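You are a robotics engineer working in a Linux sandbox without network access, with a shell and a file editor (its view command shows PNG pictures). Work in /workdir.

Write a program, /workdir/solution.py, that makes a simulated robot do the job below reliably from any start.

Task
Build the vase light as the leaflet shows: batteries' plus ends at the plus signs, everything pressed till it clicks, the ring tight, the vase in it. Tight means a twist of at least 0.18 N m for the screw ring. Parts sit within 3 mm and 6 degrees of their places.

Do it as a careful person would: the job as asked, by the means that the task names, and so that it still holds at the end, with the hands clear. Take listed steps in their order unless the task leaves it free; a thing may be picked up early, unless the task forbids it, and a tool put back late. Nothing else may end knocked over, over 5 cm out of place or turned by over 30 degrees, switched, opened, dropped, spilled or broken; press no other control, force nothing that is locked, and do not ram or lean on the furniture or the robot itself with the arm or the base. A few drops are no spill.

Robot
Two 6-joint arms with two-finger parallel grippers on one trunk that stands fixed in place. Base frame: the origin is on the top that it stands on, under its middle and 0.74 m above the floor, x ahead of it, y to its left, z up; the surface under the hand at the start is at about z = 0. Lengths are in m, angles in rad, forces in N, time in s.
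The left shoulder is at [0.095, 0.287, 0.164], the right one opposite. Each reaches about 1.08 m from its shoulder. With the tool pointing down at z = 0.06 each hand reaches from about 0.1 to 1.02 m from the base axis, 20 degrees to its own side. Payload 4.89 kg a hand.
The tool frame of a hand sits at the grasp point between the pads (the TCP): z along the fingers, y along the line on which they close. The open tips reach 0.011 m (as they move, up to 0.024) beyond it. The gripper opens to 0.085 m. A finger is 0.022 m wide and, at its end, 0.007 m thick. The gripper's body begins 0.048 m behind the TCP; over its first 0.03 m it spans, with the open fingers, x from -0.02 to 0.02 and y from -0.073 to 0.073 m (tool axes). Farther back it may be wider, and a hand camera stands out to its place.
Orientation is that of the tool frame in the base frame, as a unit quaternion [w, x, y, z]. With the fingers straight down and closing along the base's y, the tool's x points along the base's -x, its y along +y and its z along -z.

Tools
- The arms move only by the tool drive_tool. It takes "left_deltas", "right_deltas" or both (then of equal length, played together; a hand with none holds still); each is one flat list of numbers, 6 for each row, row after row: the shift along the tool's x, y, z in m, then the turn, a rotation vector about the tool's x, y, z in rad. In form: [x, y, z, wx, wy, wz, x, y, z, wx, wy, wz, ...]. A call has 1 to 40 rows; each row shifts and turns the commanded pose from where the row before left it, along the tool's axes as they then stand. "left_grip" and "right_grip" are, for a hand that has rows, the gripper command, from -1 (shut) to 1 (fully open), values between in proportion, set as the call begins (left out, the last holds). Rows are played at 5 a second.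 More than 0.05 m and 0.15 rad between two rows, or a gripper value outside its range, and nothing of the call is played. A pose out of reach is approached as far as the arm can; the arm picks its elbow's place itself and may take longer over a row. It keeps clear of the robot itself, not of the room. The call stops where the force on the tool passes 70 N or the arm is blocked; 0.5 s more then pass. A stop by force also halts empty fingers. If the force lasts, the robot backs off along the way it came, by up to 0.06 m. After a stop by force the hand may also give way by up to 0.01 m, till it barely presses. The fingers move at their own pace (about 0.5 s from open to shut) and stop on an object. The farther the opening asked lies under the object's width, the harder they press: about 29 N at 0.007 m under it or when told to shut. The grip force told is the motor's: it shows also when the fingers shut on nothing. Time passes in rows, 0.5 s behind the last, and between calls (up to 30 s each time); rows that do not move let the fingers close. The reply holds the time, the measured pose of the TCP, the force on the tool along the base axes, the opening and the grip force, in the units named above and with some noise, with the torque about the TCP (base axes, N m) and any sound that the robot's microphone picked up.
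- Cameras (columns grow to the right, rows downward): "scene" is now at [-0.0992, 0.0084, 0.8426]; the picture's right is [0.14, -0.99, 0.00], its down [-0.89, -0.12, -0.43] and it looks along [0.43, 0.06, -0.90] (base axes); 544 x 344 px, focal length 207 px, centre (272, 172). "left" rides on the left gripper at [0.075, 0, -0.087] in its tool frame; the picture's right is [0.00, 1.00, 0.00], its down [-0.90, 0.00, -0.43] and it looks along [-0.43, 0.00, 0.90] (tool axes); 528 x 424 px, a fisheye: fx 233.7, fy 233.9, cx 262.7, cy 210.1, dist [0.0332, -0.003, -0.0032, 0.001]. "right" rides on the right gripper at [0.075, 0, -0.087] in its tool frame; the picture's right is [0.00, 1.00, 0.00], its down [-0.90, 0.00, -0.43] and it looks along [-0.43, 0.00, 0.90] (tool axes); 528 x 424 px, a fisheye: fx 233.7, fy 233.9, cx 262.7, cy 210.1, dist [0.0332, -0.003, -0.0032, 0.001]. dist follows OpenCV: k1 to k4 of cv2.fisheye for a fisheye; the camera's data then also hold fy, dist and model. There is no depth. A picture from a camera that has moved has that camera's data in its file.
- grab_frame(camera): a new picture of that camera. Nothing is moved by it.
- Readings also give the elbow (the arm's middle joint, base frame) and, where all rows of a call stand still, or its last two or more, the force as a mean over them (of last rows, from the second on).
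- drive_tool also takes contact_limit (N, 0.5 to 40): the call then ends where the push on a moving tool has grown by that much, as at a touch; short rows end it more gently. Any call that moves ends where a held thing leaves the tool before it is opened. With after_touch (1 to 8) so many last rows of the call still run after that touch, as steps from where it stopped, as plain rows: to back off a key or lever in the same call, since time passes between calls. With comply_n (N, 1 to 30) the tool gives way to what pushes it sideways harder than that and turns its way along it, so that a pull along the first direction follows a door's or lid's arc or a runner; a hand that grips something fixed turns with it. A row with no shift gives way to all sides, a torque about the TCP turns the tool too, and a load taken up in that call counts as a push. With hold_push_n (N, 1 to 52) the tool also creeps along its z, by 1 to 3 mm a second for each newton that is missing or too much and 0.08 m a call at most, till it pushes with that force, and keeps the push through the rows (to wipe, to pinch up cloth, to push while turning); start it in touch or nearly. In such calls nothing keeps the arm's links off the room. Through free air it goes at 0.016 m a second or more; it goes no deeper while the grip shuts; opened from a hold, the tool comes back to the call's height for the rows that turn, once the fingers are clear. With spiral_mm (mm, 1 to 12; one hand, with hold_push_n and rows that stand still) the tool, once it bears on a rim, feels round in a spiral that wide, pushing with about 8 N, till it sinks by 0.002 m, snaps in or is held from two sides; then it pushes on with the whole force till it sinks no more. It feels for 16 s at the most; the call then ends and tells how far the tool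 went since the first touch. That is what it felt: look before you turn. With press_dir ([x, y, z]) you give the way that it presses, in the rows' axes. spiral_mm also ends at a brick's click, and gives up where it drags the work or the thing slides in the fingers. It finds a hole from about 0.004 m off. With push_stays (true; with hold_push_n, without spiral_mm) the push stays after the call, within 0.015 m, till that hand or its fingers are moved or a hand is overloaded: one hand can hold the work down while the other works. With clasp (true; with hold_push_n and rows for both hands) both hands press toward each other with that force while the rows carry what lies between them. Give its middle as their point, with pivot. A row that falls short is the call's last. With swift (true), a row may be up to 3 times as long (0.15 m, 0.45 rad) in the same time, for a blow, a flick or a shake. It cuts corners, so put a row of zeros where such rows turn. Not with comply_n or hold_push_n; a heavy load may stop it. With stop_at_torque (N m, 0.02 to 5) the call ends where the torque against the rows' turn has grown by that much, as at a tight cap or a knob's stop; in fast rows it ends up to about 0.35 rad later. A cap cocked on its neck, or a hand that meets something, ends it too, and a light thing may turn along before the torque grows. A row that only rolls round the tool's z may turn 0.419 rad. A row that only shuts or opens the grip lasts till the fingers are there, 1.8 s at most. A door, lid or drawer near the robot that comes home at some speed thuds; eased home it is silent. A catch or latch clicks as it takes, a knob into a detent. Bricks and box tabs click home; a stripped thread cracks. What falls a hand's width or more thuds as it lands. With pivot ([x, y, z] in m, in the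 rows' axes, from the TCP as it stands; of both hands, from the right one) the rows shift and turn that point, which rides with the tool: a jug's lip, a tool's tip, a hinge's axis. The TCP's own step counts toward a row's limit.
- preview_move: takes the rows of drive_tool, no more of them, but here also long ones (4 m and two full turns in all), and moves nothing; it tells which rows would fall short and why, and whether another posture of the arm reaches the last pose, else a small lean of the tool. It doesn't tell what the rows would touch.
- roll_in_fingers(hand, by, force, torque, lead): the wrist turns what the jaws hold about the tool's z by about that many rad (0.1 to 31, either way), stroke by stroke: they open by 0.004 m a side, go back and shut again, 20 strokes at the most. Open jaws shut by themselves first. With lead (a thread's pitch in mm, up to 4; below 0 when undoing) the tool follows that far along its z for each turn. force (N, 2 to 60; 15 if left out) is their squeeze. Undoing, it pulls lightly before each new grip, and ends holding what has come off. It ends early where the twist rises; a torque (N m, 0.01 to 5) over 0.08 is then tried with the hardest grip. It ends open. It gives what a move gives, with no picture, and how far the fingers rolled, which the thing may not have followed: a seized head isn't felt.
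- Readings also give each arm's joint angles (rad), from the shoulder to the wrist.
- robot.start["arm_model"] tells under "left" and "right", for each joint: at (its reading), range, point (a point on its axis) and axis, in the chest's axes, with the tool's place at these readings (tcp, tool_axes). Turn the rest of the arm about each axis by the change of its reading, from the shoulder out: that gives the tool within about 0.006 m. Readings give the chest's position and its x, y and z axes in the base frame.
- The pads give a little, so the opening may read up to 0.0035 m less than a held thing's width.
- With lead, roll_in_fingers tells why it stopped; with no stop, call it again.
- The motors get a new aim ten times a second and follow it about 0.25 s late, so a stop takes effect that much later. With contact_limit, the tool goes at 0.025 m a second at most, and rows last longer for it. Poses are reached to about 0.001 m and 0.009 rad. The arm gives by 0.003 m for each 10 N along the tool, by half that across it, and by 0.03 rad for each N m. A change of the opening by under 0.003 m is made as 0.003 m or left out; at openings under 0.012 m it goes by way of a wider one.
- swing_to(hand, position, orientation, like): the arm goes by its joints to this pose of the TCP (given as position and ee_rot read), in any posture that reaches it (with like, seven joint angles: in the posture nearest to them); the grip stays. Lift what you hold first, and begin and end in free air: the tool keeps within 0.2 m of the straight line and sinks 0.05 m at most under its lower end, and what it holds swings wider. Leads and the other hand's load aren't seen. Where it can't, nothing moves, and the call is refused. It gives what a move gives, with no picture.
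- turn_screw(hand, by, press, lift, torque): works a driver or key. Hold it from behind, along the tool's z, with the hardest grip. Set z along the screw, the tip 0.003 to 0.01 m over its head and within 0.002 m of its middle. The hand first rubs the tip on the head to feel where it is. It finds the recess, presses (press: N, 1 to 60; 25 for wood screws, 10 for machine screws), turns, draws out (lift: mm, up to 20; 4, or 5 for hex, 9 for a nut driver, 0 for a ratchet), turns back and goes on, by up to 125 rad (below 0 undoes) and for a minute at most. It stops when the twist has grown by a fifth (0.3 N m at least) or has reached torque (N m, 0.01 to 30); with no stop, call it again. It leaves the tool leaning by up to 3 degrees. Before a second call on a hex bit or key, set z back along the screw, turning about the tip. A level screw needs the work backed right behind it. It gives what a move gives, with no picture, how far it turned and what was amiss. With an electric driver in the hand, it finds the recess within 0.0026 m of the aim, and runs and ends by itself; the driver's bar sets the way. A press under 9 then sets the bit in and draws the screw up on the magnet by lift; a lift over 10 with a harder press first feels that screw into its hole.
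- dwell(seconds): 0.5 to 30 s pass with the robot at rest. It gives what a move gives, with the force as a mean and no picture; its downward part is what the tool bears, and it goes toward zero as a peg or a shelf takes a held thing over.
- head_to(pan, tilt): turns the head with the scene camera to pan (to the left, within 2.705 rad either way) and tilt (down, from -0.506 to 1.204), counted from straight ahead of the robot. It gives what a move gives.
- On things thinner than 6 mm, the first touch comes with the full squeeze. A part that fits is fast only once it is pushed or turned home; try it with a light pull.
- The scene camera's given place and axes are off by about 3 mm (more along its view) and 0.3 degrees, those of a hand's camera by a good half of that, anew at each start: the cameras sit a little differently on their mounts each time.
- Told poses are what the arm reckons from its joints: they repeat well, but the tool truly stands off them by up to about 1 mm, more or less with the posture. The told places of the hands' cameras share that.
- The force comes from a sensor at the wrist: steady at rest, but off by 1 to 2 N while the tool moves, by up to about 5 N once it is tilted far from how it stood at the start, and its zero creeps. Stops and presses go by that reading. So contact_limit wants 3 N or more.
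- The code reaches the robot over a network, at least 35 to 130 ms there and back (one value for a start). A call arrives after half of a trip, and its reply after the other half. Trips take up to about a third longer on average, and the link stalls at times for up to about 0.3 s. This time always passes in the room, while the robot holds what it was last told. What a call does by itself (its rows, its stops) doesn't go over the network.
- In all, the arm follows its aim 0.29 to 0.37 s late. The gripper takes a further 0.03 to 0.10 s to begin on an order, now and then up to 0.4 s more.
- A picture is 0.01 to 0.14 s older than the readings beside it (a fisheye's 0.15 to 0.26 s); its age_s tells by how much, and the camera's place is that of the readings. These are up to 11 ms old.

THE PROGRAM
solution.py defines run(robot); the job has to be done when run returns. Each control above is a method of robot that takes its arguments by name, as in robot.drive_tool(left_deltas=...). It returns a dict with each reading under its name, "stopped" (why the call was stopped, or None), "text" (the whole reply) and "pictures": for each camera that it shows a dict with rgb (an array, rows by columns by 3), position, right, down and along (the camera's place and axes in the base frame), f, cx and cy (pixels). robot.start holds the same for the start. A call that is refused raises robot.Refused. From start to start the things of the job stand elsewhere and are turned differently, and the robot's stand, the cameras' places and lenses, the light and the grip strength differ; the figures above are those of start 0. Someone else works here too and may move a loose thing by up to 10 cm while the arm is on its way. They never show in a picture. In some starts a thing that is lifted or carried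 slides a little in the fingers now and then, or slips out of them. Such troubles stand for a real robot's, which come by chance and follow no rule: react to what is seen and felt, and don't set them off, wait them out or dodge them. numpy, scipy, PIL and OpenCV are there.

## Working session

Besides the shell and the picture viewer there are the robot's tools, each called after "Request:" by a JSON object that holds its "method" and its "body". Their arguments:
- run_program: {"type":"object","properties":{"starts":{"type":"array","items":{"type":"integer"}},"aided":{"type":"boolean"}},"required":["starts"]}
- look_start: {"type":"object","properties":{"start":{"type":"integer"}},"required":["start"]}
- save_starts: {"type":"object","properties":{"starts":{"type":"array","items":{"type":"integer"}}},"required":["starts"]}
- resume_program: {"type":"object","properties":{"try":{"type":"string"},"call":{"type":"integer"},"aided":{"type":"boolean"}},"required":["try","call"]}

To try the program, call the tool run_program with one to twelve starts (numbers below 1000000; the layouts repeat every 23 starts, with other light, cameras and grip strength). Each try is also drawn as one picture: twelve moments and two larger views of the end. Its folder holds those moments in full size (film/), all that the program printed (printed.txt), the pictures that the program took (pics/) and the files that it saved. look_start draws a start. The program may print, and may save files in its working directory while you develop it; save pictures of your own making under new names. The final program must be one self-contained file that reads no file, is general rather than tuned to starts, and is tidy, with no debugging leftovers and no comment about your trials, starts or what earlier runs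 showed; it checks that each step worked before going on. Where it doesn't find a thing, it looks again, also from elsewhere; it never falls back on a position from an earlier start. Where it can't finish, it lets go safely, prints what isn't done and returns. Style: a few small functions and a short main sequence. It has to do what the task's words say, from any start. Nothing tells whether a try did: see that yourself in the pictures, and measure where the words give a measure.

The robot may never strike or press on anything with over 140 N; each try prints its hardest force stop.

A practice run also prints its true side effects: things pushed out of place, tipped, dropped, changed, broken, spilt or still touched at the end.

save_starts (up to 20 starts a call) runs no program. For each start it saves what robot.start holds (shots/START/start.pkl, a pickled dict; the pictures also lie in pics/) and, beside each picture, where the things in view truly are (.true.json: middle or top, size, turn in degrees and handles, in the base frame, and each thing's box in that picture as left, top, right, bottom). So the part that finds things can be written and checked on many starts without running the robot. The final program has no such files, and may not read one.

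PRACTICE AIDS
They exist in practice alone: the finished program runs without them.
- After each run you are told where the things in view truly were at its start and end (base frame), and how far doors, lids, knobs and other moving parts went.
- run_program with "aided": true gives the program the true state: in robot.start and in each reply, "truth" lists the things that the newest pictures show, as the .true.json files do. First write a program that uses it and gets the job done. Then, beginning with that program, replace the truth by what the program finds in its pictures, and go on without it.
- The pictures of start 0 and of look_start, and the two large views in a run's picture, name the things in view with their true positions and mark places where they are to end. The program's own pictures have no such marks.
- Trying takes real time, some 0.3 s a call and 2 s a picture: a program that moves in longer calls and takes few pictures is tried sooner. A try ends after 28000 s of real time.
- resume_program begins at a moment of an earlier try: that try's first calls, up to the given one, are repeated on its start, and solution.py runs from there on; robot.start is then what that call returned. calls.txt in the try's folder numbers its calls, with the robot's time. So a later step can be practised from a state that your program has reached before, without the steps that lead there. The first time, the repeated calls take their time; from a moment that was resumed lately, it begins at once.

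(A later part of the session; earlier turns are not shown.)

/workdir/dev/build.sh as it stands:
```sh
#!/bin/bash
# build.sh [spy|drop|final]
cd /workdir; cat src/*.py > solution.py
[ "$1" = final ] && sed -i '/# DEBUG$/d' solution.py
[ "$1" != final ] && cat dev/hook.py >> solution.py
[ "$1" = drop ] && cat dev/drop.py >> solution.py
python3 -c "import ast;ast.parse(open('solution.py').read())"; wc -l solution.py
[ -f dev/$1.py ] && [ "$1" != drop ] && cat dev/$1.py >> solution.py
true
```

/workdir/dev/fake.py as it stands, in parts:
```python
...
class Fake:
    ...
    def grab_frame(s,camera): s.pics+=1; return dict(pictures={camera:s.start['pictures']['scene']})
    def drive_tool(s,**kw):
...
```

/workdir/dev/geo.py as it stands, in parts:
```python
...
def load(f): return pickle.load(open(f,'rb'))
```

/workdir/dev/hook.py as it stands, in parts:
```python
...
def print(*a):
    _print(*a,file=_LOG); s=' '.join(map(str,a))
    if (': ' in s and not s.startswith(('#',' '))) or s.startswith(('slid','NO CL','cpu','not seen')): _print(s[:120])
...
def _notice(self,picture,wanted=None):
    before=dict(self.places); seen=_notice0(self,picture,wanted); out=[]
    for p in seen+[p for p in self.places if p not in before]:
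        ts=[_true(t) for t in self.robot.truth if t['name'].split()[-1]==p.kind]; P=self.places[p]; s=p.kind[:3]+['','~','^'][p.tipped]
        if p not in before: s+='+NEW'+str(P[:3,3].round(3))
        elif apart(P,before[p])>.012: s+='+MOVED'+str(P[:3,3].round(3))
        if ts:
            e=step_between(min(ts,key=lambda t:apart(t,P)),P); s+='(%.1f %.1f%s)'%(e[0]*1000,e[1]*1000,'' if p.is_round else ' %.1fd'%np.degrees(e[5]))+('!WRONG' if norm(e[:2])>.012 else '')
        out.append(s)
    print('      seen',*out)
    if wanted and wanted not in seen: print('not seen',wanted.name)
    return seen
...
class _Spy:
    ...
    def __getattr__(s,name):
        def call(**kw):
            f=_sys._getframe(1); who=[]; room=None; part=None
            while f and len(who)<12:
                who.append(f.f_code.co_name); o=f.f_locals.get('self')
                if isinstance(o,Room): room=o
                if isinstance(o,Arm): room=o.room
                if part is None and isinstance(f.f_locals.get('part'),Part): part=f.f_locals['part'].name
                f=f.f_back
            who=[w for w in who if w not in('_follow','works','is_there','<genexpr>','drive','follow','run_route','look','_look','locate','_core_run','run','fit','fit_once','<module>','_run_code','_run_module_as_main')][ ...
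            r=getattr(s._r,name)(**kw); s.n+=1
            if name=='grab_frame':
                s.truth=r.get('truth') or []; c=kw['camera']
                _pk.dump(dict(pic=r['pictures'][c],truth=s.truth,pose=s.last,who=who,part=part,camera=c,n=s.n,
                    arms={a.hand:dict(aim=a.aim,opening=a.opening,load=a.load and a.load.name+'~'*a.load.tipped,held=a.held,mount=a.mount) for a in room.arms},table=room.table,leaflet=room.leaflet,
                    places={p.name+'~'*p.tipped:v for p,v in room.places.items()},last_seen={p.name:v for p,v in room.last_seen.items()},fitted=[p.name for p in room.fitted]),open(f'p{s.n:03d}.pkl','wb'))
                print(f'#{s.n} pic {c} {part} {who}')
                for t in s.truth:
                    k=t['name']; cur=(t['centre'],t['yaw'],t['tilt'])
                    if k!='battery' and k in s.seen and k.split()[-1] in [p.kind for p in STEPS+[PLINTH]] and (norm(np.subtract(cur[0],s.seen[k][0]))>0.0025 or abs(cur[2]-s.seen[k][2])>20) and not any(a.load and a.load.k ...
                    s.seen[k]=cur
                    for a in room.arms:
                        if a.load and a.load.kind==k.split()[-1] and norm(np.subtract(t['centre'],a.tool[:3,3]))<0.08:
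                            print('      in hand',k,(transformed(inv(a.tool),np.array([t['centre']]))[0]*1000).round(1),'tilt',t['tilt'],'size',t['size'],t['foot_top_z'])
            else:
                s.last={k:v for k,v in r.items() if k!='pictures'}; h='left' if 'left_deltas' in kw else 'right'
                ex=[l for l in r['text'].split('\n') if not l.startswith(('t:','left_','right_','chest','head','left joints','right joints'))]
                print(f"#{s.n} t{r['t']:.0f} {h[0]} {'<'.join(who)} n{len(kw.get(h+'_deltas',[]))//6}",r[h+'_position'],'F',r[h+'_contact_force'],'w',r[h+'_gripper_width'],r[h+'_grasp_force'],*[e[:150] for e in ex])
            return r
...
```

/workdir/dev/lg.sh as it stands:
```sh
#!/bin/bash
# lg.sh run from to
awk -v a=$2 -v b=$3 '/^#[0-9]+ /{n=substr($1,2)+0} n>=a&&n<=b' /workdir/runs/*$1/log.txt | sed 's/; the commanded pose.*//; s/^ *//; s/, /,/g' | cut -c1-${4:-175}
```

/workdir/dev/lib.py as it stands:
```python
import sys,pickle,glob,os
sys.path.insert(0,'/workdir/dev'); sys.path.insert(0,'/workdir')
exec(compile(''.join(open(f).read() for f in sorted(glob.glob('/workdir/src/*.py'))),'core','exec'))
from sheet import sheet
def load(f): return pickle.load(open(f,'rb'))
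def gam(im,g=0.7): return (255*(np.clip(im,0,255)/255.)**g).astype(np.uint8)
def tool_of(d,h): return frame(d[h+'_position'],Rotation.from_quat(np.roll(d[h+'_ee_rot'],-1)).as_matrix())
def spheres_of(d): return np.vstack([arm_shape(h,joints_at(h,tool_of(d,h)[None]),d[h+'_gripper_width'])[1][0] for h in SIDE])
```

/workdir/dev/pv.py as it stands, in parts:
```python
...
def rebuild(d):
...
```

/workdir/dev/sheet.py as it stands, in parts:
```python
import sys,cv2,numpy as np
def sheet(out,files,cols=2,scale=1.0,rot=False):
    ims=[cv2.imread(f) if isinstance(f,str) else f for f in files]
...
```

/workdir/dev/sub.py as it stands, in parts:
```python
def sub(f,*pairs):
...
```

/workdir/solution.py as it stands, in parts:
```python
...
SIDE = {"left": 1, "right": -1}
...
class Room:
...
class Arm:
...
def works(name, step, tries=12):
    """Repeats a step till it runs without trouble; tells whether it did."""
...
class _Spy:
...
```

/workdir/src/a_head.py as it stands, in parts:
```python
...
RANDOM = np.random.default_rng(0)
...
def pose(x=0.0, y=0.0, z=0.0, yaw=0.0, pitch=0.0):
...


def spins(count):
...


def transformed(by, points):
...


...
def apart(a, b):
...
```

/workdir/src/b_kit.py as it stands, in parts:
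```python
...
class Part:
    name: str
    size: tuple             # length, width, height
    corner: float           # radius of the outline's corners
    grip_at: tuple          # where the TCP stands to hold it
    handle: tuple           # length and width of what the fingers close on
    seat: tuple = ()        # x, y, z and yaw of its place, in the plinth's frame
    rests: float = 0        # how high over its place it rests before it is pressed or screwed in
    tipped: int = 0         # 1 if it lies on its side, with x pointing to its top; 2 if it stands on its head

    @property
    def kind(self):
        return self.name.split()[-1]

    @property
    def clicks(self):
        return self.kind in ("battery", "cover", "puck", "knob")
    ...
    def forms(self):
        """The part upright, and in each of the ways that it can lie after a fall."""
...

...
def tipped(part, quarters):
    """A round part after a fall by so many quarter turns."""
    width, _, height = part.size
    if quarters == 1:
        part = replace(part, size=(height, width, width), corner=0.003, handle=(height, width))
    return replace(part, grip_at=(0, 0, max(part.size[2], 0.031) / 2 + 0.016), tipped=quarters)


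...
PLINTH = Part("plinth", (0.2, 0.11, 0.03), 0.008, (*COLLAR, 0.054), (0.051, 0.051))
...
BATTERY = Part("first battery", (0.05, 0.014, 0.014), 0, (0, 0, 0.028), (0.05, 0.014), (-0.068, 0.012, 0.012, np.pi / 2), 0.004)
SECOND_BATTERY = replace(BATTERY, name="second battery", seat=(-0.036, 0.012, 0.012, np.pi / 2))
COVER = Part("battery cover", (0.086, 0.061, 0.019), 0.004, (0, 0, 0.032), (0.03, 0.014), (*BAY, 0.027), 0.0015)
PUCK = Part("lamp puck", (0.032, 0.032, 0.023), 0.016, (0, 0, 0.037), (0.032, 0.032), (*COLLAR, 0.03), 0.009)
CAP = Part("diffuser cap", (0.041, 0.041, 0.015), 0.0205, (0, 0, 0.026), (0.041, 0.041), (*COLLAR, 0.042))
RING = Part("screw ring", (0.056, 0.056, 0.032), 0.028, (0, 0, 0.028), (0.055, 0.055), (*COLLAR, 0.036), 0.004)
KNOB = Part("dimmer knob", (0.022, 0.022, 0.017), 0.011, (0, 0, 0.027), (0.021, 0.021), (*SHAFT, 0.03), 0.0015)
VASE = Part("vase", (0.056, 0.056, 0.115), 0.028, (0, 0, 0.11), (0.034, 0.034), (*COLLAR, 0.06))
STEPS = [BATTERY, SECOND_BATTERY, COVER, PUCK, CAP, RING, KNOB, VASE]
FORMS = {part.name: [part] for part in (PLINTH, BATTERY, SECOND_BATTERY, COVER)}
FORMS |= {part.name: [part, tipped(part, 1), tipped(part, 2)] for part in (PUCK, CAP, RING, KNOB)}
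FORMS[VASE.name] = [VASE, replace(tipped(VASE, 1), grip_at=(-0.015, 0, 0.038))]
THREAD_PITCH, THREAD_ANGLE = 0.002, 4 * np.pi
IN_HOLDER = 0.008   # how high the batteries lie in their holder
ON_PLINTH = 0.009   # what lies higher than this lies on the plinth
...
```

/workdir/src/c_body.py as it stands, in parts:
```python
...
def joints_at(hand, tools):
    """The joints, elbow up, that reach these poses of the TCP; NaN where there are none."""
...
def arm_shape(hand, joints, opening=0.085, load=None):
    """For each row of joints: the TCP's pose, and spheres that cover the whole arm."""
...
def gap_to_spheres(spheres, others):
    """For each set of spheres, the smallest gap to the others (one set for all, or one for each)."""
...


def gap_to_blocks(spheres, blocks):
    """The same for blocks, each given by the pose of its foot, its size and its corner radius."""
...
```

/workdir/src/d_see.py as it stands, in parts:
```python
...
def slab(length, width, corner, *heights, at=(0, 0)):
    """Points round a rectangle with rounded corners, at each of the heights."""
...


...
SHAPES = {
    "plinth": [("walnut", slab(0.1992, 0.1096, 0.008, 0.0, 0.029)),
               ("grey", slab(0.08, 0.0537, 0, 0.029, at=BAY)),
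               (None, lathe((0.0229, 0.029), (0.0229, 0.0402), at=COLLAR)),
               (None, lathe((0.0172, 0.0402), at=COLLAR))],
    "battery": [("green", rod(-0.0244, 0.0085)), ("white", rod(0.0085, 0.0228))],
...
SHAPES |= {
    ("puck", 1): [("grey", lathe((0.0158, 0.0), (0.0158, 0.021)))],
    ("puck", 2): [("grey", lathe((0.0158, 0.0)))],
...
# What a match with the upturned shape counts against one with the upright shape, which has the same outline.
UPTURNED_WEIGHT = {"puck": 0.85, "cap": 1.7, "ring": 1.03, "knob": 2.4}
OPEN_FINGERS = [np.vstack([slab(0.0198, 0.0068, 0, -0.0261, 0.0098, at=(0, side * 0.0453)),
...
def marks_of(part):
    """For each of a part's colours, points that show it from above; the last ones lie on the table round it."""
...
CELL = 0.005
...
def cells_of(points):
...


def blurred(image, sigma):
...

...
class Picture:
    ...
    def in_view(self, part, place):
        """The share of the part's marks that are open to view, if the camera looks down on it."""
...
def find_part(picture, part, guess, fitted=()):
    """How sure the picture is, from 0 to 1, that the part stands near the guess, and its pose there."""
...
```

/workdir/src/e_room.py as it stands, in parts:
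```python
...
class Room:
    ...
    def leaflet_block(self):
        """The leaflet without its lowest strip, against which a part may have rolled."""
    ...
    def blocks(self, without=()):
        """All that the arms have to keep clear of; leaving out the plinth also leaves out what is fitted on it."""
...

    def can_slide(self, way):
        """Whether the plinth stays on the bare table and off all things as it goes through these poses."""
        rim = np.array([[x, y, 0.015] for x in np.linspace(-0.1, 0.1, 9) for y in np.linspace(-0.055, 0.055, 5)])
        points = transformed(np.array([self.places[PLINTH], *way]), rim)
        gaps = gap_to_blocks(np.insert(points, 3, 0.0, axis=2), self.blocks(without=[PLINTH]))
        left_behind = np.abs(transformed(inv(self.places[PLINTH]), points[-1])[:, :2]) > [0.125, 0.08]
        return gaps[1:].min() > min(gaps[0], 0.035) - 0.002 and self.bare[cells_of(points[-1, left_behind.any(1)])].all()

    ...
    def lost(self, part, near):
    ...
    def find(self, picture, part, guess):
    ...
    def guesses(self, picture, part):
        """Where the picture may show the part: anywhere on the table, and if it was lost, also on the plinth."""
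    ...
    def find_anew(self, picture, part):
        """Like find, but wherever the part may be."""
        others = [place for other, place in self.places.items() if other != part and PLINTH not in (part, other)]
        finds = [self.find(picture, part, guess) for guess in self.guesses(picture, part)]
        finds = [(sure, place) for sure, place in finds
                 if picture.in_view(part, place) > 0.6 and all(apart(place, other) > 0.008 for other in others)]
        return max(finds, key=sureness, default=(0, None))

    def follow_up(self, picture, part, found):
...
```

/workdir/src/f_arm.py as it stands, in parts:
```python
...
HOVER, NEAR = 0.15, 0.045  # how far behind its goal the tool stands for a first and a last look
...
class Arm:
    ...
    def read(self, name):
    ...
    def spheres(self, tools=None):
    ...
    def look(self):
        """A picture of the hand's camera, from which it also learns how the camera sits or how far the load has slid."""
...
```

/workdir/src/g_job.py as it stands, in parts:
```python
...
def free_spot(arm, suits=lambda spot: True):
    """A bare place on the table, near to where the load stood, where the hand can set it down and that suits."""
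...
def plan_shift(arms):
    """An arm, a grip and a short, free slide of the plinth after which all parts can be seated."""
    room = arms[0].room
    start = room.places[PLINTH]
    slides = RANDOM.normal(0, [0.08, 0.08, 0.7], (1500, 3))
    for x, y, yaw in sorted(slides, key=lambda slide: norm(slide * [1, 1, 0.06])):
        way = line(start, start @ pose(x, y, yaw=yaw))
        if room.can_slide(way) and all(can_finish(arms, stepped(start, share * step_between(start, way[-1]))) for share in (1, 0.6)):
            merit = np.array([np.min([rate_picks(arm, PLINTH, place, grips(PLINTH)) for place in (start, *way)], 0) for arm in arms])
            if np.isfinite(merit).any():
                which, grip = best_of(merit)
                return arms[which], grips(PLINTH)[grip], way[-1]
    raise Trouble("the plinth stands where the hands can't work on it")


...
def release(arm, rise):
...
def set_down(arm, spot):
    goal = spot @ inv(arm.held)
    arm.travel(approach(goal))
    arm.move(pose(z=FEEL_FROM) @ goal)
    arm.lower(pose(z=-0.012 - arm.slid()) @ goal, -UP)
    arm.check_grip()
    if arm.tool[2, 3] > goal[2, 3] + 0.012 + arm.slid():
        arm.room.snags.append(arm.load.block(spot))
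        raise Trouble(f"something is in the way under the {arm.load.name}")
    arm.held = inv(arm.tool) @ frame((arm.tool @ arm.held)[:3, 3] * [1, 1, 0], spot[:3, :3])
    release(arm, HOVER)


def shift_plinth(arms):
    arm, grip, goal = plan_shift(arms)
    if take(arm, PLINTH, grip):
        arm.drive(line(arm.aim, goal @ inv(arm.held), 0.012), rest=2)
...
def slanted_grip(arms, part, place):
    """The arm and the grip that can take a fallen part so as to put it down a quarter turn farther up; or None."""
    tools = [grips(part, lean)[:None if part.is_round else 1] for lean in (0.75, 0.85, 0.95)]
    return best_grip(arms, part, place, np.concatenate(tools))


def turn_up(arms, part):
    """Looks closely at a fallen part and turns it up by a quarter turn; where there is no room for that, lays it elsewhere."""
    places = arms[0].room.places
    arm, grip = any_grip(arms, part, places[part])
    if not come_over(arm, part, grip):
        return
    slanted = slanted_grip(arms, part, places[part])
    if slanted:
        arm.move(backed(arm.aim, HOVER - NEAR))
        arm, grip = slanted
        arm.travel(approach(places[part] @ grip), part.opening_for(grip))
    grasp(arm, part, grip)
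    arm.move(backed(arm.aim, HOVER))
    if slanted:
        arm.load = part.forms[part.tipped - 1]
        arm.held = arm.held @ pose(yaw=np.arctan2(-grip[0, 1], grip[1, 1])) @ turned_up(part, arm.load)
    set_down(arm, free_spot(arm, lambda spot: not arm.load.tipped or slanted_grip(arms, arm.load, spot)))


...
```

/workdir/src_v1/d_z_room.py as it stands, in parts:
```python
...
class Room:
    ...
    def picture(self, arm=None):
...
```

```bash
cd /workdir/dev; python3 - <<'E'
from sub import sub
sub('b_kit.py',("""FORMS = {part.name: [part] for part in (PLINTH, BATTERY, SECOND_BATTERY, COVER)}
FORMS |= {part.name: [part, tipped(part, 1), tipped(part, 2)] for part in (PUCK, CAP, RING, KNOB)}
FORMS[VASE.name] = [VASE, replace(tipped(VASE, 1), grip_at=(-0.015, 0, 0.038))]
""","""FORMS = {part.name: [part] for part in (PLINTH, BATTERY, SECOND_BATTERY)}
FORMS |= {part.name: [part, tipped(part, 1), tipped(part, 2)] for part in (PUCK, CAP, RING, KNOB)}
FORMS[COVER.name] = [COVER, replace(tipped(COVER, 2), handle=COVER.size[:2])]
FORMS[VASE.name] = [VASE, replace(tipped(VASE, 1), grip_at=(-0.015, 0, 0.038))]
# Stood on its end and leaning over this far, the cover tips the right way up when it is let go.
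LEANING_COVER = replace(COVER, size=(0.1, 0.061, 0.086), tipped=0.88)
"""),('"""A round part after a fall by so many quarter turns."""','"""The part after a fall by so many quarter turns."""'),
("    tipped: int = 0         #","    tipped: float = 0       #"))
sub('d_see.py',("""    ("puck", 1):""","""    ("cover", 2): [("slate", slab(0.0854, 0.0608, 0.004, 0.0))],
    ("puck", 1):"""),('{"puck": 0.85,','{"cover": 1.0, "puck": 0.85,'))
sub('e_room.py',("""        finds = [self.find(picture, part, guess) for guess in self.guesses(picture, part)]
        finds = [(sure, place) for sure, place in finds
                 if picture.in_view(part, place) > 0.6 and all(apart(place, other) > 0.008 for other in others)]
        return max(finds, key=sureness, default=(0, None))
""","""        turns = spins(12 if part.tipped == 1 else 1)
        finds = [self.find(picture, part, guess @ turn) for guess in self.guesses(picture, part) for turn in turns]
        finds = [(sure, place) for sure, place in finds
                 if picture.in_view(part, place) > 0.6 and all(apart(place, other) > 0.008 for other in others)
                 and (not part.tipped or place[2, 3] > ON_PLINTH or self.has_been_bare(place))]
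        return max(finds, key=sureness, default=(0, None))
"""),
("""    def can_slide(""","""    def has_been_bare(self, place):
        return blurred(self.bare, 0.01 / CELL)[cells_of(place[:3, 3])] > 0.25

    def can_slide("""))
sub('g_job.py',("""    slides = RANDOM.normal(0, [0.08, 0.08, 0.7], (1500, 3))
    for x, y, yaw in sorted(slides, key=lambda slide: norm(slide * [1, 1, 0.06])):
""","""    slides = RANDOM.normal(0, [0.08, 0.08, 0.7], (1500, 3))
    sizes = norm(slides * [1, 1, 0.06], axis=1)
    for x, y, yaw in slides[np.argsort(sizes)][np.sort(sizes) > 0.03]:
"""),
("arm.load = part.forms[part.tipped - 1]\n","arm.load = LEANING_COVER if part.kind == \"cover\" else part.forms[part.tipped - 1]\n"),
("""    set_down(arm, free_spot(arm, lambda spot: not arm.load.tipped or slanted_grip(arms, arm.load, spot)))
""","""    spot = free_spot(arm, lambda spot: arm.load.tipped < 1 or slanted_grip(arms, arm.load, spot))
    set_down(arm, spot)
"""),
("""    release(arm, HOVER)


def shift_plinth""","""    release(arm, HOVER)
    if LEANING_COVER in arm.room.places:
        arm.room.lost(LEANING_COVER, spot)


def shift_plinth"""),
("""    spot = free_spot(arm, lambda spot: arm.load.tipped < 1 or slanted_grip(arms, arm.load, spot))
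    set_down(arm, spot)
""","""    set_down(arm, free_spot(arm, lambda spot: arm.load.tipped < 1 or slanted_grip(arms, arm.load, spot)))
"""),
("[:None if part.is_round else 1]","[:1 if part.tipped == 1 else None]"))
s=open('hook.py').read().replace("['','~','^'][p.tipped]","['','~','^'][int(p.tipped)]").replace("a.load.name+'~'*a.load.tipped","a.load.name+'~'*int(a.load.tipped)"); open('hook.py','w').write(s)
E
cat > t.py <<'E'
from pv import *
for f in sorted(glob.glob('/workdir/runs/032_start231/p*.pkl'))[-14:]+sorted(glob.glob('/workdir/runs/032_start23[3467]/p0[4-9]*.pkl')):
    d=load(f); t=[t for t in d['truth'] if 'cover' in t['name']]
    if d['camera']=='scene' or not t or t[0]['foot_top_z'][0]>.005 or any(a['load'] for a in d['arms'].values()): continue
    room,arm=rebuild(d); P=arm.look(); T=pose(*t[0]['centre'][:2],yaw=np.radians(t[0]['yaw']))
    if apart(P.camera,T)<.09: print(f[-12:],t[0]['tilt'],'z%.2f'%P.camera[2,3],['%.2f'%find_part(P,form,T)[0] for form in COVER.forms],end=' | ')
E
python3 t.py
```

```text
231/p078.pkl 180 z0.27 ['0.54', '0.86'] | 231/p080.pkl 180 z0.17 ['0.46', '0.54'] | 231/p090.pkl 180 z0.27 ['0.68', '0.78'] | 231/p092.pkl 180 z0.16 ['0.47', '0.55'] | 231/p100.pkl 180 z0.27 ['0.72', '0.71'] | 231/p102.pkl 180 z0.16 ['0.58', '0.47'] | 231/p110.pkl 180 z0.27 ['0.67', '0.73'] | 231/p112.pkl 180 z0.17 ['0.47', '0.54'] | 231/p120.pkl 180 z0.27 ['0.68', '0.65'] | 231/p122.pkl 180 z0.17 ['0.38', '0.55'] | 231/p130.pkl 180 z0.27 ['0.69', '0.73'] | 231/p132.pkl 180 z0.16 ['0.48', '0.55'] | 231/p136.pkl 180 z0.27 ['0.68', '0.72'] | 231/p138.pkl 180 z0.17 ['0.48', '0.55'] | 234/p070.pkl 0 z0.27 ['0.95', '0.48'] | 234/p072.pkl 0 z0.16 ['0.96', '0.72'] | 236/p089.pkl 0 z0.29 ['0.95', '0.45'] | 236/p091.pkl 0 z0.18 ['0.94', '0.81'] | 
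```

```bash
cd /workdir/dev; cat > t.py <<'E'
from pv import *
import lib
D=[]
for f in sorted(glob.glob('/workdir/runs/032_start231/p*.pkl'))[-14:]+sorted(glob.glob('/workdir/runs/032_start23[3467]/p0[4-9]*.pkl')):
    d=load(f); t=[t for t in d['truth'] if 'cover' in t['name']]
    if d['camera']=='scene' or not t or t[0]['foot_top_z'][0]>.005 or any(a['load'] for a in d['arms'].values()): continue
    room,arm=rebuild(d); P=arm.look(); T=pose(*t[0]['centre'][:2],yaw=np.radians(t[0]['yaw']))
    if apart(P.camera,T)<.09 and P.camera[2,3]<.2: D.append((P,T))
for z in (0,.002,.003,.004,.005,.007):
    SHAPES['cover',2]=[("slate", slab(0.0854, 0.0608, 0.004, z))]; marks_of.cache_clear()
    print(z,['%.2f'%find_part(P,COVER.forms[1],T)[0] for P,T in D])
print(['%.2f'%find_part(P,COVER,T)[0] for P,T in D])
E
python3 t.py
```

```text
0 ['0.53', '0.54', '0.47', '0.53', '0.54', '0.52', '0.54', '0.69', '0.82']
0.002 ['0.57', '0.56', '0.48', '0.65', '0.54', '0.58', '0.69', '0.66', '0.82']
0.003 ['0.90', '0.89', '0.67', '0.93', '0.89', '0.90', '0.92', '0.60', '0.66']
0.004 ['0.89', '0.94', '0.95', '0.94', '0.86', '0.94', '0.94', '0.72', '0.64']
0.005 ['0.90', '0.95', '0.96', '0.95', '0.89', '0.95', '0.95', '0.69', '0.58']
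0.007 ['0.82', '0.77', '0.94', '0.77', '0.77', '0.79', '0.77', '0.46', '0.49']
['0.48', '0.49', '0.60', '0.49', '0.42', '0.50', '0.50', '0.93', '0.94']
```

```bash
cd /workdir/dev; python3 - <<'E'
from sub import sub
sub('d_see.py',('slab(0.0854, 0.0608, 0.004, 0.0))','slab(0.0854, 0.0608, 0.004, 0.0045))'))
sub('b_kit.py',("replace(tipped(COVER, 2), handle=COVER.size[:2])","replace(COVER, grip_at=(0, 0, 0.029), handle=COVER.size[:2], tipped=2)"),('"""The part after a fall by so many quarter turns."""','"""A round part after a fall by so many quarter turns."""'))
E
cat > resume.py <<'E'

# ---- practice only: goes on from the middle of a try
def run(robot):
    for h in SIDE: r=robot.drive_tool(**{h+'_deltas':[0]*6,h+'_grip':1.0})
    st=dict(r); st['pictures']={h:robot.grab_frame(camera=h)['pictures'][h] for h in SIDE}; st.setdefault('head pan, tilt',[0.138,1.126])
    robot=_Spy(robot); robot.start=st; robot.last={k:v for k,v in st.items() if k!='pictures'}
    room = Room(robot)
    room.arms = arms = [Arm(robot, hand, room) for hand in SIDE]
    arms[0].other, arms[1].other = arms[1], arms[0]
    room.fitted=STEPS[:_FROM]; room.last_seen[STEPS[_FROM]]=pose(*_AT)
    works("survey", room.survey) and all(works(part.name, partial(fit, arms, part)) for part in STEPS[_FROM:_TO])
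E
bash build.sh resume; echo '_FROM,_TO,_AT=2,3,(.1,-.2)' >> ../solution.py; sed -n 58,66p ../runs/032_start231/calls.txt | cut -c1-100
```

```text
1570 solution.py
58 105.0 s drive_tool
59 106.9 s drive_tool
60 108.3 s drive_tool
61 109.6 s drive_tool
62 110.8 s drive_tool
63 113.2 s drive_tool
64 113.3 s grab_frame
65 116.1 s drive_tool
66 119.9 s drive_tool
```

Request:
{"method": "resume_program", "body": {"try": "032_start231", "call": 63, "aided": true}}

```text
start 231: the program ran to its end; ended at 263 s after 72 calls; force stops 0; side effects: none; picture: runs/033_start231/film.png
truly, at the start (base frame, m): walnut plinth middle [0.231, -0.169, 0.021], turned -40.0 degrees; diffuser cap middle [0.407, -0.24, 0.008], turned -170.0 degrees; orange bud vase middle [0.471, -0.402, 0.058], turned -171.0 degrees; battery middle [0.047, 0.104, 0.015], turned -54.0 degrees; battery middle [0.073, 0.069, 0.015], turned -54.0 degrees; battery cover middle [0.044, -0.232, 0.01], turned -5.0 degrees; lamp puck middle [0.379, -0.161, 0.012], turned -82.0 degrees; screw ring middle [0.277, -0.471, 0.016], turned -165.0 degrees; dimmer knob middle [0.189, 0.034, 0.009], turned 0.0 degrees; leaflet middle [0.505, 0.012, 0.133], turned -37.0 degrees; corner post middle [0.601, -0.552, 0.054], turned -45.0 degrees; corner post middle [0.636, -0.587, 0.054], turned -45.0 degrees; dome nut middle [0.543, -0.602, 0.009], turned -45.0 degrees; corner post middle [0.672, -0.622, 0.054], turned -45.0 degrees; dome nut middle [0.582, -0.641, 0.009], turned -45.0 degrees; post holder middle [0.654, -0.605, 0.012], turned -45.0 degrees
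truly, at the end (base frame, m): walnut plinth middle [0.23, -0.17, 0.021], turned -40.0 degrees; orange bud vase middle [0.471, -0.402, 0.058], turned -171.0 degrees; battery middle [0.21, -0.138, 0.019], turned -40.0 degrees; battery middle [0.186, -0.118, 0.019], turned -40.0 degrees; battery cover middle [0.198, -0.128, 0.037], turned 141.0 degrees; screw ring middle [0.277, -0.471, 0.016], turned -165.0 degrees; dimmer knob middle [0.201, 0.022, 0.009], turned -15.0 degrees; cell holder middle [0.059, 0.088, 0.006], turned -54.0 degrees; leaflet middle [0.526, 0.029, 0.133], turned -41.0 degrees
form: cover 0->2 0.94 yaw 0 true 180 off 0
battery cover: it has fallen over
form: cover 2->2 0.96 yaw -0 true 180 off 1
battery cover: there is no free place for the battery cover
battery cover: there is no free place for the battery cover
form: cover 0->0 0.96 yaw -0 true 0 off 0
```

```bash
cd /workdir; bash dev/lg.sh 033_start231 22 56 150 | grep -v "settle<"; cd dev; python3 - <<'E'
from pv import *
import cv2
fs=sorted(glob.glob('/workdir/runs/033_start231/film/*')); print([os.path.basename(f) for f in fs])
E
```

```text
#22 t164 l move<home_in<come_over n5 [0.0921,-0.2399,0.0729] F [-0.8,0.1,0.2] w 0.074 0.1
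#23 pic left battery cover ['home_in','come_over','turn_up']
form: cover 2->2 0.96 yaw -0 true 180 off 1
#24 t167 l move<home_in<come_over n3 [0.0921,-0.2399,0.073] F [-1.1,-0.1,0.6] w 0.074 0.0
#25 t169 l move<turn_up n5 [0.0922,-0.2399,0.1782] F [-0.5,0.1,-0.1] w 0.074 0.1
#26 t172 l stand_aside<travel<turn_up n13 [0.4469,-0.0064,0.2294] F [-0.7,0.2,-0.2] w 0.074 0.0
#27 t181 r travel<turn_up n40 [0.0783,-0.1273,0.1335] F [0.6,1.2,-1.5] w 0.074 0.0
#28 t182 r travel<turn_up n2 [0.0786,-0.1273,0.1337] F [0.6,1.0,-1.3] w 0.074 0.1
#31 t188 r feel<lower<grasp n12 [0.0914,-0.2292,0.0248] F [0.9,-0.1,-0.7] w 0.074 0.1
#32 t190 r grasp<turn_up n1 [0.0915,-0.2291,0.025] F [1.2,-0.4,-0.5] w 0.0607 28.3
#33 t192 r move<turn_up n6 [0.0799,-0.1279,0.1343] F [0.4,0.3,-2.0] w 0.0607 28.7
battery cover: there is no free place for the battery cover
#34 t194 r rise<back_off n4 [0.0804,-0.1273,0.1986] F [0.4,0.7,-1.5] w 0.0607 29.0
battery cover: there is no free place for the battery cover
#35 t197 l stand_aside<travel<set_down n10 [0.3088,0.2321,0.3615] F [-0.6,0.3,0.2] w 0.074 0.0
#36 t202 r travel<set_down<put_back n21 [0.2515,0.0759,0.1297] F [-1.2,0.4,-2.3] w 0.0607 28.8 the right wrist leant on something,up to 7 N
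#37 t204 r move<set_down<put_back n6 [0.1248,0.0716,0.0836] F [0.3,0.4,-3.3] w 0.0607 28.3
#38 t206 r feel<lower<set_down n19 [0.1245,0.0709,0.063] F [-0.1,0.6,-0.8] w 0.0607 28.6 stopped in row 9 (right hand): the force on the tool changed 
#39 t207 r feel<lower<set_down n12 [0.1247,0.0709,0.063] F [0.0,1.1,-1.5] w 0.0607 29.0 stopped in row 3 (right hand): the force on the tool changed b
#40 t208 r release<set_down<put_back n1 [0.1247,0.071,0.063] F [0.1,0.7,-2.3] w 0.0736 0.0
#41 t210 r move<release<set_down n6 [0.251,0.0765,0.1431] F [0.2,0.1,-3.2] w 0.0736 0.1
#42 t212 r move<release<set_down n3 [0.2544,0.0752,0.1423] F [0.0,0.0,-3.1] w 0.0736 0.0
#43 t214 l travel<look_at<search n9 [0.1438,0.0889,0.36] F [-1.0,-0.1,0.6] w 0.0852 0.0
#44 pic left battery cover ['look_at','search']
moved battery cover ([0.093,-0.24,0.01],-84.0,180) -> ([0.169,0.084,0.01],172.0,0)
moved dimmer knob ([0.189,0.034,0.009],0.0,0) -> ([0.201,0.022,0.009],-15.0,0)
seen kno+MOVED[0.201 0.021 0.   ](0.1 -0.7) pli(1.5 0.4 -0.1d) cov+NEW[0.17  0.083 0.   ](-1.1 0.7 -179.9d)
#45 t218 r stand_aside<travel<home_in n11 [0.4589,0.0153,0.3668] F [-0.2,0.8,-1.0] w 0.0736 0.1
#46 t221 l travel<home_in<come_over n8 [0.2079,0.0775,0.1819] F [-1.1,0.2,0.8] w 0.0268 0.0
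#47 pic left battery cover ['home_in','come_over','take']
seen kno(0.4 0.2) cov(-0.4 0.1 -179.6d)
#48 t223 l move<home_in<come_over n5 [0.2073,0.0785,0.0773] F [-0.9,0.3,1.0] w 0.0268 0.2
#49 pic left battery cover ['home_in','come_over','take']
form: cover 0->0 0.96 yaw -0 true 0 off 0
#50 t226 l move<home_in<come_over n4 [0.1677,0.0841,0.077] F [-0.6,-0.3,0.8] w 0.0268 0.1
#53 t231 l feel<lower<grasp n12 [0.1693,0.0837,0.033] F [-0.8,0.4,0.9] w 0.0268 0.1
#54 t232 l grasp<take<fetch n1 [0.1693,0.0837,0.0329] F [-0.8,0.3,0.8] w 0.0139 28.4
#55 t234 l move<fetch n6 [0.1692,0.0837,0.1824] F [-0.6,-0.2,0.0] w 0.0139 28.9
#56 t242 r stand_aside<travel<home_in n33 [0.1768,-0.9987,0.366] F [0.8,1.0,-0.7] w 0.0736 0.0
['00_0s.png', '01_22s.png', '02_40s.png', '03_57s.png', '04_73s.png', '05_92s.png', '06_111s.png', '07_134s.png', '08_160s.png', '09_192s.png', '10_227s.png', '11_263s.png']
```

View /workdir/runs/033_start231/film.png

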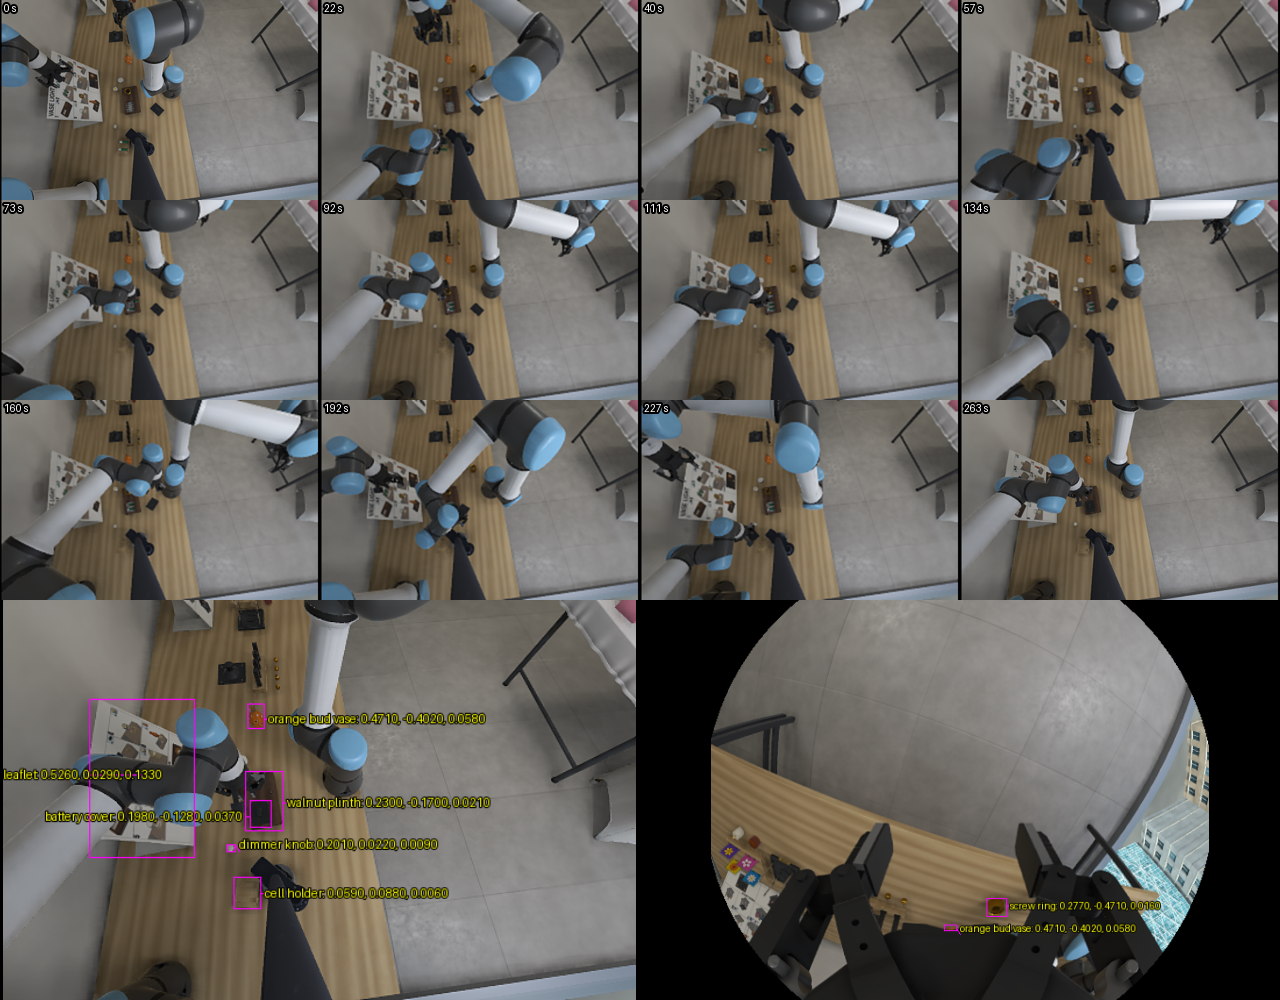

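```bash
cd /workdir/dev; grep -h "leant" ../runs/*/log.txt | cut -c1-170 | head -12; grep -l leant ../runs/*/log.txt; cat > t.py <<'E'
from pv import *
d=load(glob.glob('/workdir/runs/033_start231/p044.pkl')[0]); room,arm=rebuild(d); a=[a for a in room.arms if a.hand=='right'][0]
print('leaflet est',room.leaflet[:3,3],np.degrees(np.arctan2(room.leaflet[1,0],room.leaflet[0,0])), 'centre',transformed(room.leaflet,np.array([[.0965,0,0]])))
for dz in (0,-.013):
  T=pose(z=dz)@a.aim; j=joints_at('right',T[None]); S=arm_shape('right',j,.06)[1][0]; g=gap_to_blocks(S[:,None],[room.leaflet_block()]); print(j,g.argmin(),g.min().round(3),S[g.argmin()],g[20:36].round(3))
d0=load(sorted(glob.glob('/workdir/runs/032_start231/p0*.pkl'))[3]); print(d0['leaflet'][:3,3],np.degrees(np.arctan2(d0['leaflet'][1,0],d0['leaflet'][0,0])))
E
python3 t.py
```

```text
#331 t670 r feel<lower<set_down n16 [-0.2949, -0.0249, 0.0705] F [-0.2, 0.2, 0.8] w 0.0558 24.4 the right forearm leant on something, up to 77 N hardest press of base, tr
#332 t673 r feel<lower<set_down n19 [-0.2977, -0.0178, 0.071] F [-0.7, 1.0, 0.9] w 0.0558 24.7 the right forearm leant on something, up to 74 N hardest press of base, tru
#452 t806 l feel<lower<take n12 [0.3348, 0.0886, 0.049] F [-1.5, 0.8, 1.1] w 0.0536 0.0 the left forearm leant on something, up to 79 N hardest press of base, trunk or ar
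#36 t202 r travel<set_down<put_back n21 [0.2515, 0.0759, 0.1297] F [-1.2, 0.4, -2.3] w 0.0607 28.8 the right wrist leant on something, up to 7 N
../runs/030_start309/log.txt
../runs/031_start302/log.txt
../runs/033_start231/log.txt
leaflet est [0.35 0.41 0.  ] 24.94647717042119 centre [[0.44 0.45 0.  ]]
[[0.69 0.54 1.51 0.9  0.54 2.75]] 36 0.162 [0.38 0.08 0.13 0.03] [0.46 0.41 0.36 0.31 0.33 0.3  0.27 0.26 0.26 0.21 0.17 0.17 0.17 0.18 0.19 0.2 ]
[[0.69 0.55 1.52 0.9  0.54 2.75]] 36 0.157 [0.38 0.08 0.12 0.03] [0.45 0.4  0.36 0.31 0.33 0.3  0.27 0.25 0.25 0.21 0.17 0.16 0.17 0.17 0.18 0.19]
[ 0.45 -0.06  0.  ] 51.22957795130824
```

```bash
cd /workdir/dev; grep -h -B6 "leant" ../runs/031_start302/log.txt | cut -c1-330 | tail -7; cat > t.py <<'E'
from pv import *
for run_,n,h in (('031_start302',452,'left'),('030_start309',331,'right')):
    fs=sorted(glob.glob(f'/workdir/runs/{run_}/p*.pkl')); f=[f for f in fs if int(f[-7:-4])<n][-1]; d=load(f); room,arm=rebuild(d); a=[a for a in room.arms if a.hand==h][0]; o=[a for a in room.arms if a.hand!=h][0]
    print(f, a.aim[:3,3], a.aim[:3,2])
    T=a.aim.copy(); T[:3,3]=[0.3348, 0.0886, 0.049] if h=='left' else [-0.2949, -0.0249, 0.0705]
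    j=joints_at(h,T[None]); S=arm_shape(h,j,.055)[1][0]; print('joints',j)
    print('wrist spheres',S[[16,23,24,27,30,31]].round(3).tolist())
    for k,b in enumerate(room.blocks()):
        g=gap_to_blocks(S[:,None],[b])
        if g[3:].min()<.06: print(' block',k,b[1],3+g[3:].argmin(),g[3:].min().round(3))
    D=cdist(S[:,:3],S[:,:3])-S[:,3]-S[:,3,None]; print(' hand-forearm',D[16:24,31:].min().round(3),np.unravel_index(D[16:24,31:].argmin(),D[16:24,31:].shape),'other',gap_to_spheres(S[None],o.spheres()[0]))
E
python3 t.py
```

```text
#447 pic left diffuser cap ['home_in', 'take', 'turn_up']
      seen cap~[0.81](0.4 -1.1 89.0d)
#448 t797 l move<home_in<take n3 [0.3054, 0.079, 0.0649] F [-1.1, 0.5, 1.6] w 0.0536 0.1
#449 t798 l move<settle<take n3 [0.312, 0.0811, 0.0575] F [-1.6, 0.0, 2.5] w 0.0536 0.0
#450 t800 l move<settle<take n3 [0.3119, 0.081, 0.0564] F [-0.8, 0.5, 2.1] w 0.0536 0.1
#451 t801 l move<settle<take n3 [0.3119, 0.081, 0.0564] F [-1.0, 0.6, 2.0] w 0.0536 0.0
#452 t806 l feel<lower<take n12 [0.3348, 0.0886, 0.049] F [-1.5, 0.8, 1.1] w 0.0536 0.0 the left forearm leant on something, up to 79 N hardest press of base, trunk or arm so far: 79 N stops so far: 1 stopped in row 12 (left hand): the arm was blocked (forearm on something outside); the commanded pose is now the measured one
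/workdir/runs/031_start302/p447.pkl [0.32 0.08 0.08] [ 0.67  0.12 -0.73]
joints [[-0.91  0.36  2.49 -0.41  0.65 -2.19]]
wrist spheres [[0.152, 0.302, 0.562, 0.043], [0.222, 0.214, 0.186, 0.043], [0.245, 0.232, 0.186, 0.042], [0.116, 0.131, 0.186, 0.042], [0.173, 0.059, 0.226, 0.042], [0.161, 0.056, 0.239, 0.042]]
 block 11 (0.056, 0.056, 0.115) 39 0.024
 block 15 (0.015, 0.041, 0.041) 46 -0.005
 hand-forearm 0.063 (np.int64(7), np.int64(2)) other [0.23]
/workdir/runs/030_start309/p321.pkl [-0.21  0.05  0.09] [ 0.45  0.51 -0.73]
joints [[ 2.36  0.43  2.05 -0.06 -0.75  1.66]]
wrist spheres [[-0.066, -0.295, 0.55, 0.043], [-0.238, -0.125, 0.241, 0.043], [-0.217, -0.103, 0.241, 0.042], [-0.332, -0.22, 0.241, 0.042], [-0.403, -0.149, 0.248, 0.042], [-0.411, -0.159, 0.261, 0.042]]
 hand-forearm 0.05 (np.int64(7), np.int64(5)) other [0.49]
```

```bash
cd /workdir/dev; cat > t.py <<'E'
from pv import *
for run_,n,h in (('031_start302',452,'left'),('030_start309',331,'right')):
    fs=sorted(glob.glob(f'/workdir/runs/{run_}/p*.pkl')); k=len([f for f in fs if int(f[-7:-4])<n])
    for f in fs[k-4:k+1]:
        d=load(f); T=tool_of(d['pose'],h); print(f[-8:],'model',joints_at(h,T[None])[0],'real',np.array(d['pose'][h+'_joint angles']),d['pose'][h+'_elbow'])
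print(load(glob.glob('/workdir/shots/0/start.pkl')[0])['arm_model']['left'])
E
python3 t.py | cut -c1-1300; bash lg.sh 030_start309 327 334 220
```

```text
p439.pkl model [-0.62 -0.14  2.12  0.   -0.   -2.29] real [ 0.62 -0.14  0.    2.12  1.98  1.57 -2.29] [0.008, 0.449, 0.585]
p441.pkl model [-0.62  0.03  2.28  0.   -0.   -2.28] real [ 0.62  0.03  0.    2.29  2.31  1.57 -2.28] [0.066, 0.407, 0.5889]
p445.pkl model [-0.99 -0.11  2.31 -0.3   0.69 -2.03] real [ 0.99 -0.12  0.    2.31  2.5   2.26 -2.03] [0.028, 0.4571, 0.5859]
p447.pkl model [-0.94  0.23  2.47 -0.39  0.66 -2.15] real [ 0.94  0.23  0.    2.48  3.09  2.23 -2.15] [0.111, 0.339, 0.5779]
p464.pkl model [-1.07 -0.23  2.2   0.   -0.   -0.5 ] real [ 1.07 -0.23  0.    2.2   1.97  1.57 -0.5 ] [0.008, 0.5009, 0.5779]
p302.pkl model [ 1.25  0.55  1.61  0.56  0.53 -0.68] real [1.25 0.55 0.   1.61 1.6  1.04 0.68] [0.1229, -0.2081, 0.5271]
p317.pkl model [ 1.9  -0.17  1.69 -0.   -0.    2.82] real [ 1.9  -0.17  0.    1.7   1.52  1.57 -2.81] [0.0772, -0.492, 0.5828]
p319.pkl model [ 2.18  0.17  1.98 -0.23 -0.72  1.92] real [ 2.18  0.17  0.    1.98  2.38  2.29 -1.92] [0.0139, -0.366, 0.5831]
p321.pkl model [ 2.14  0.4   2.09 -0.25 -0.71  1.95] real [ 2.14  0.4   0.    2.09  2.75  2.29 -1.95] [-0.0349, -0.2841, 0.5551]
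p341.pkl model [ 2.26  0.27  1.23 -0.    0.    0.35] real [ 2.26  0.27  0.    1.23  1.5   1.57 -0.36] [-0.017, -0.3367, 0.5739]
{'at': [-0.25953, -0.15708, 0.0, 1.84464, 1.68704, 1.57115, -0.25953], 'range': [[-2.96706, 2.96706], [-1.65806, 1.95477], [0.0, 0.0], [0.03491, 2.86234], [-1.15192, 4.76475], [-2.96706, 2.96706], [-3.05433, 3.05433]], 'point': [[0.06, 0.42, 0.0], [0.0954, 0.2866, 0.0], [0.0954, 0.2866, 0.0], [-0.0024, 0.3962, 0.4198], [0.3739, 0.4961, 0.3741], [0.4064, 0.3733, 0.3741], [0.503, 0.399, 0.2741]], 'axis': [[0.0, 0.0, -1.0], [-0.2565, 0.9665, 0.0], [0.0, 0.0, 0.0], [-0.2565, 0.9665, 0.0], [0.2565, -0.9665, 0.0], [0.9665, 0.2565, -0.0005], [0.0006, -0.0002, 1.0]], 'slides': [False, False, False, False, False, False, False], 'tcp': [0.5029, 0.399, 0.132], 'tool_axes': [[-1.0, 0.0, 0.0006], [0.0, 1.0, 0.0002], [-0.0006, 0.0002, -1.0]]}
#327 t658 r take<turn_up<step n1 [-0.2053,0.0605,0.0406] F [-1.6,-0.6,1.8] w 0.0558 24.6
#328 t660 r move<turn_up<step n6 [-0.273,-0.0168,0.1499] F [-1.4,0.1,0.3] w 0.0558 24.9
#329 t666 r travel<set_down<turn_up n26 [-0.3052,-0.1398,0.1299] F [-0.5,0.9,0.3] w 0.0558 24.7
#330 t668 r move<set_down<turn_up n6 [-0.2923,-0.0307,0.0612] F [0.2,-0.2,0.7] w 0.0558 24.6
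#331 t670 r feel<lower<set_down n16 [-0.2949,-0.0249,0.0705] F [-0.2,0.2,0.8] w 0.0558 24.4 the right forearm leant on something,up to 77 N hardest press of base,trunk or arm so far: 75 N stops so far: 1 stopped in row 4
#332 t673 r feel<lower<set_down n19 [-0.2977,-0.0178,0.071] F [-0.7,1.0,0.9] w 0.0558 24.7 the right forearm leant on something,up to 74 N hardest press of base,trunk or arm so far: 75 N stops so far: 2 stopped in row 8 
screw ring: something is in the way under the screw ring
#333 t675 r rise<back_off<step n6 [-0.2972,-0.0182,0.2002] F [-1.0,1.3,-0.2] w 0.0558 24.9 hardest press of base,trunk or arm so far: 75 N stops so far: 2
#334 t678 r travel<set_down<put_back n7 [-0.3942,-0.1814,0.1288] F [0.4,1.0,0.7] w 0.0558 24.4 hardest press of base,trunk or arm so far: 75 N stops so far: 2
```

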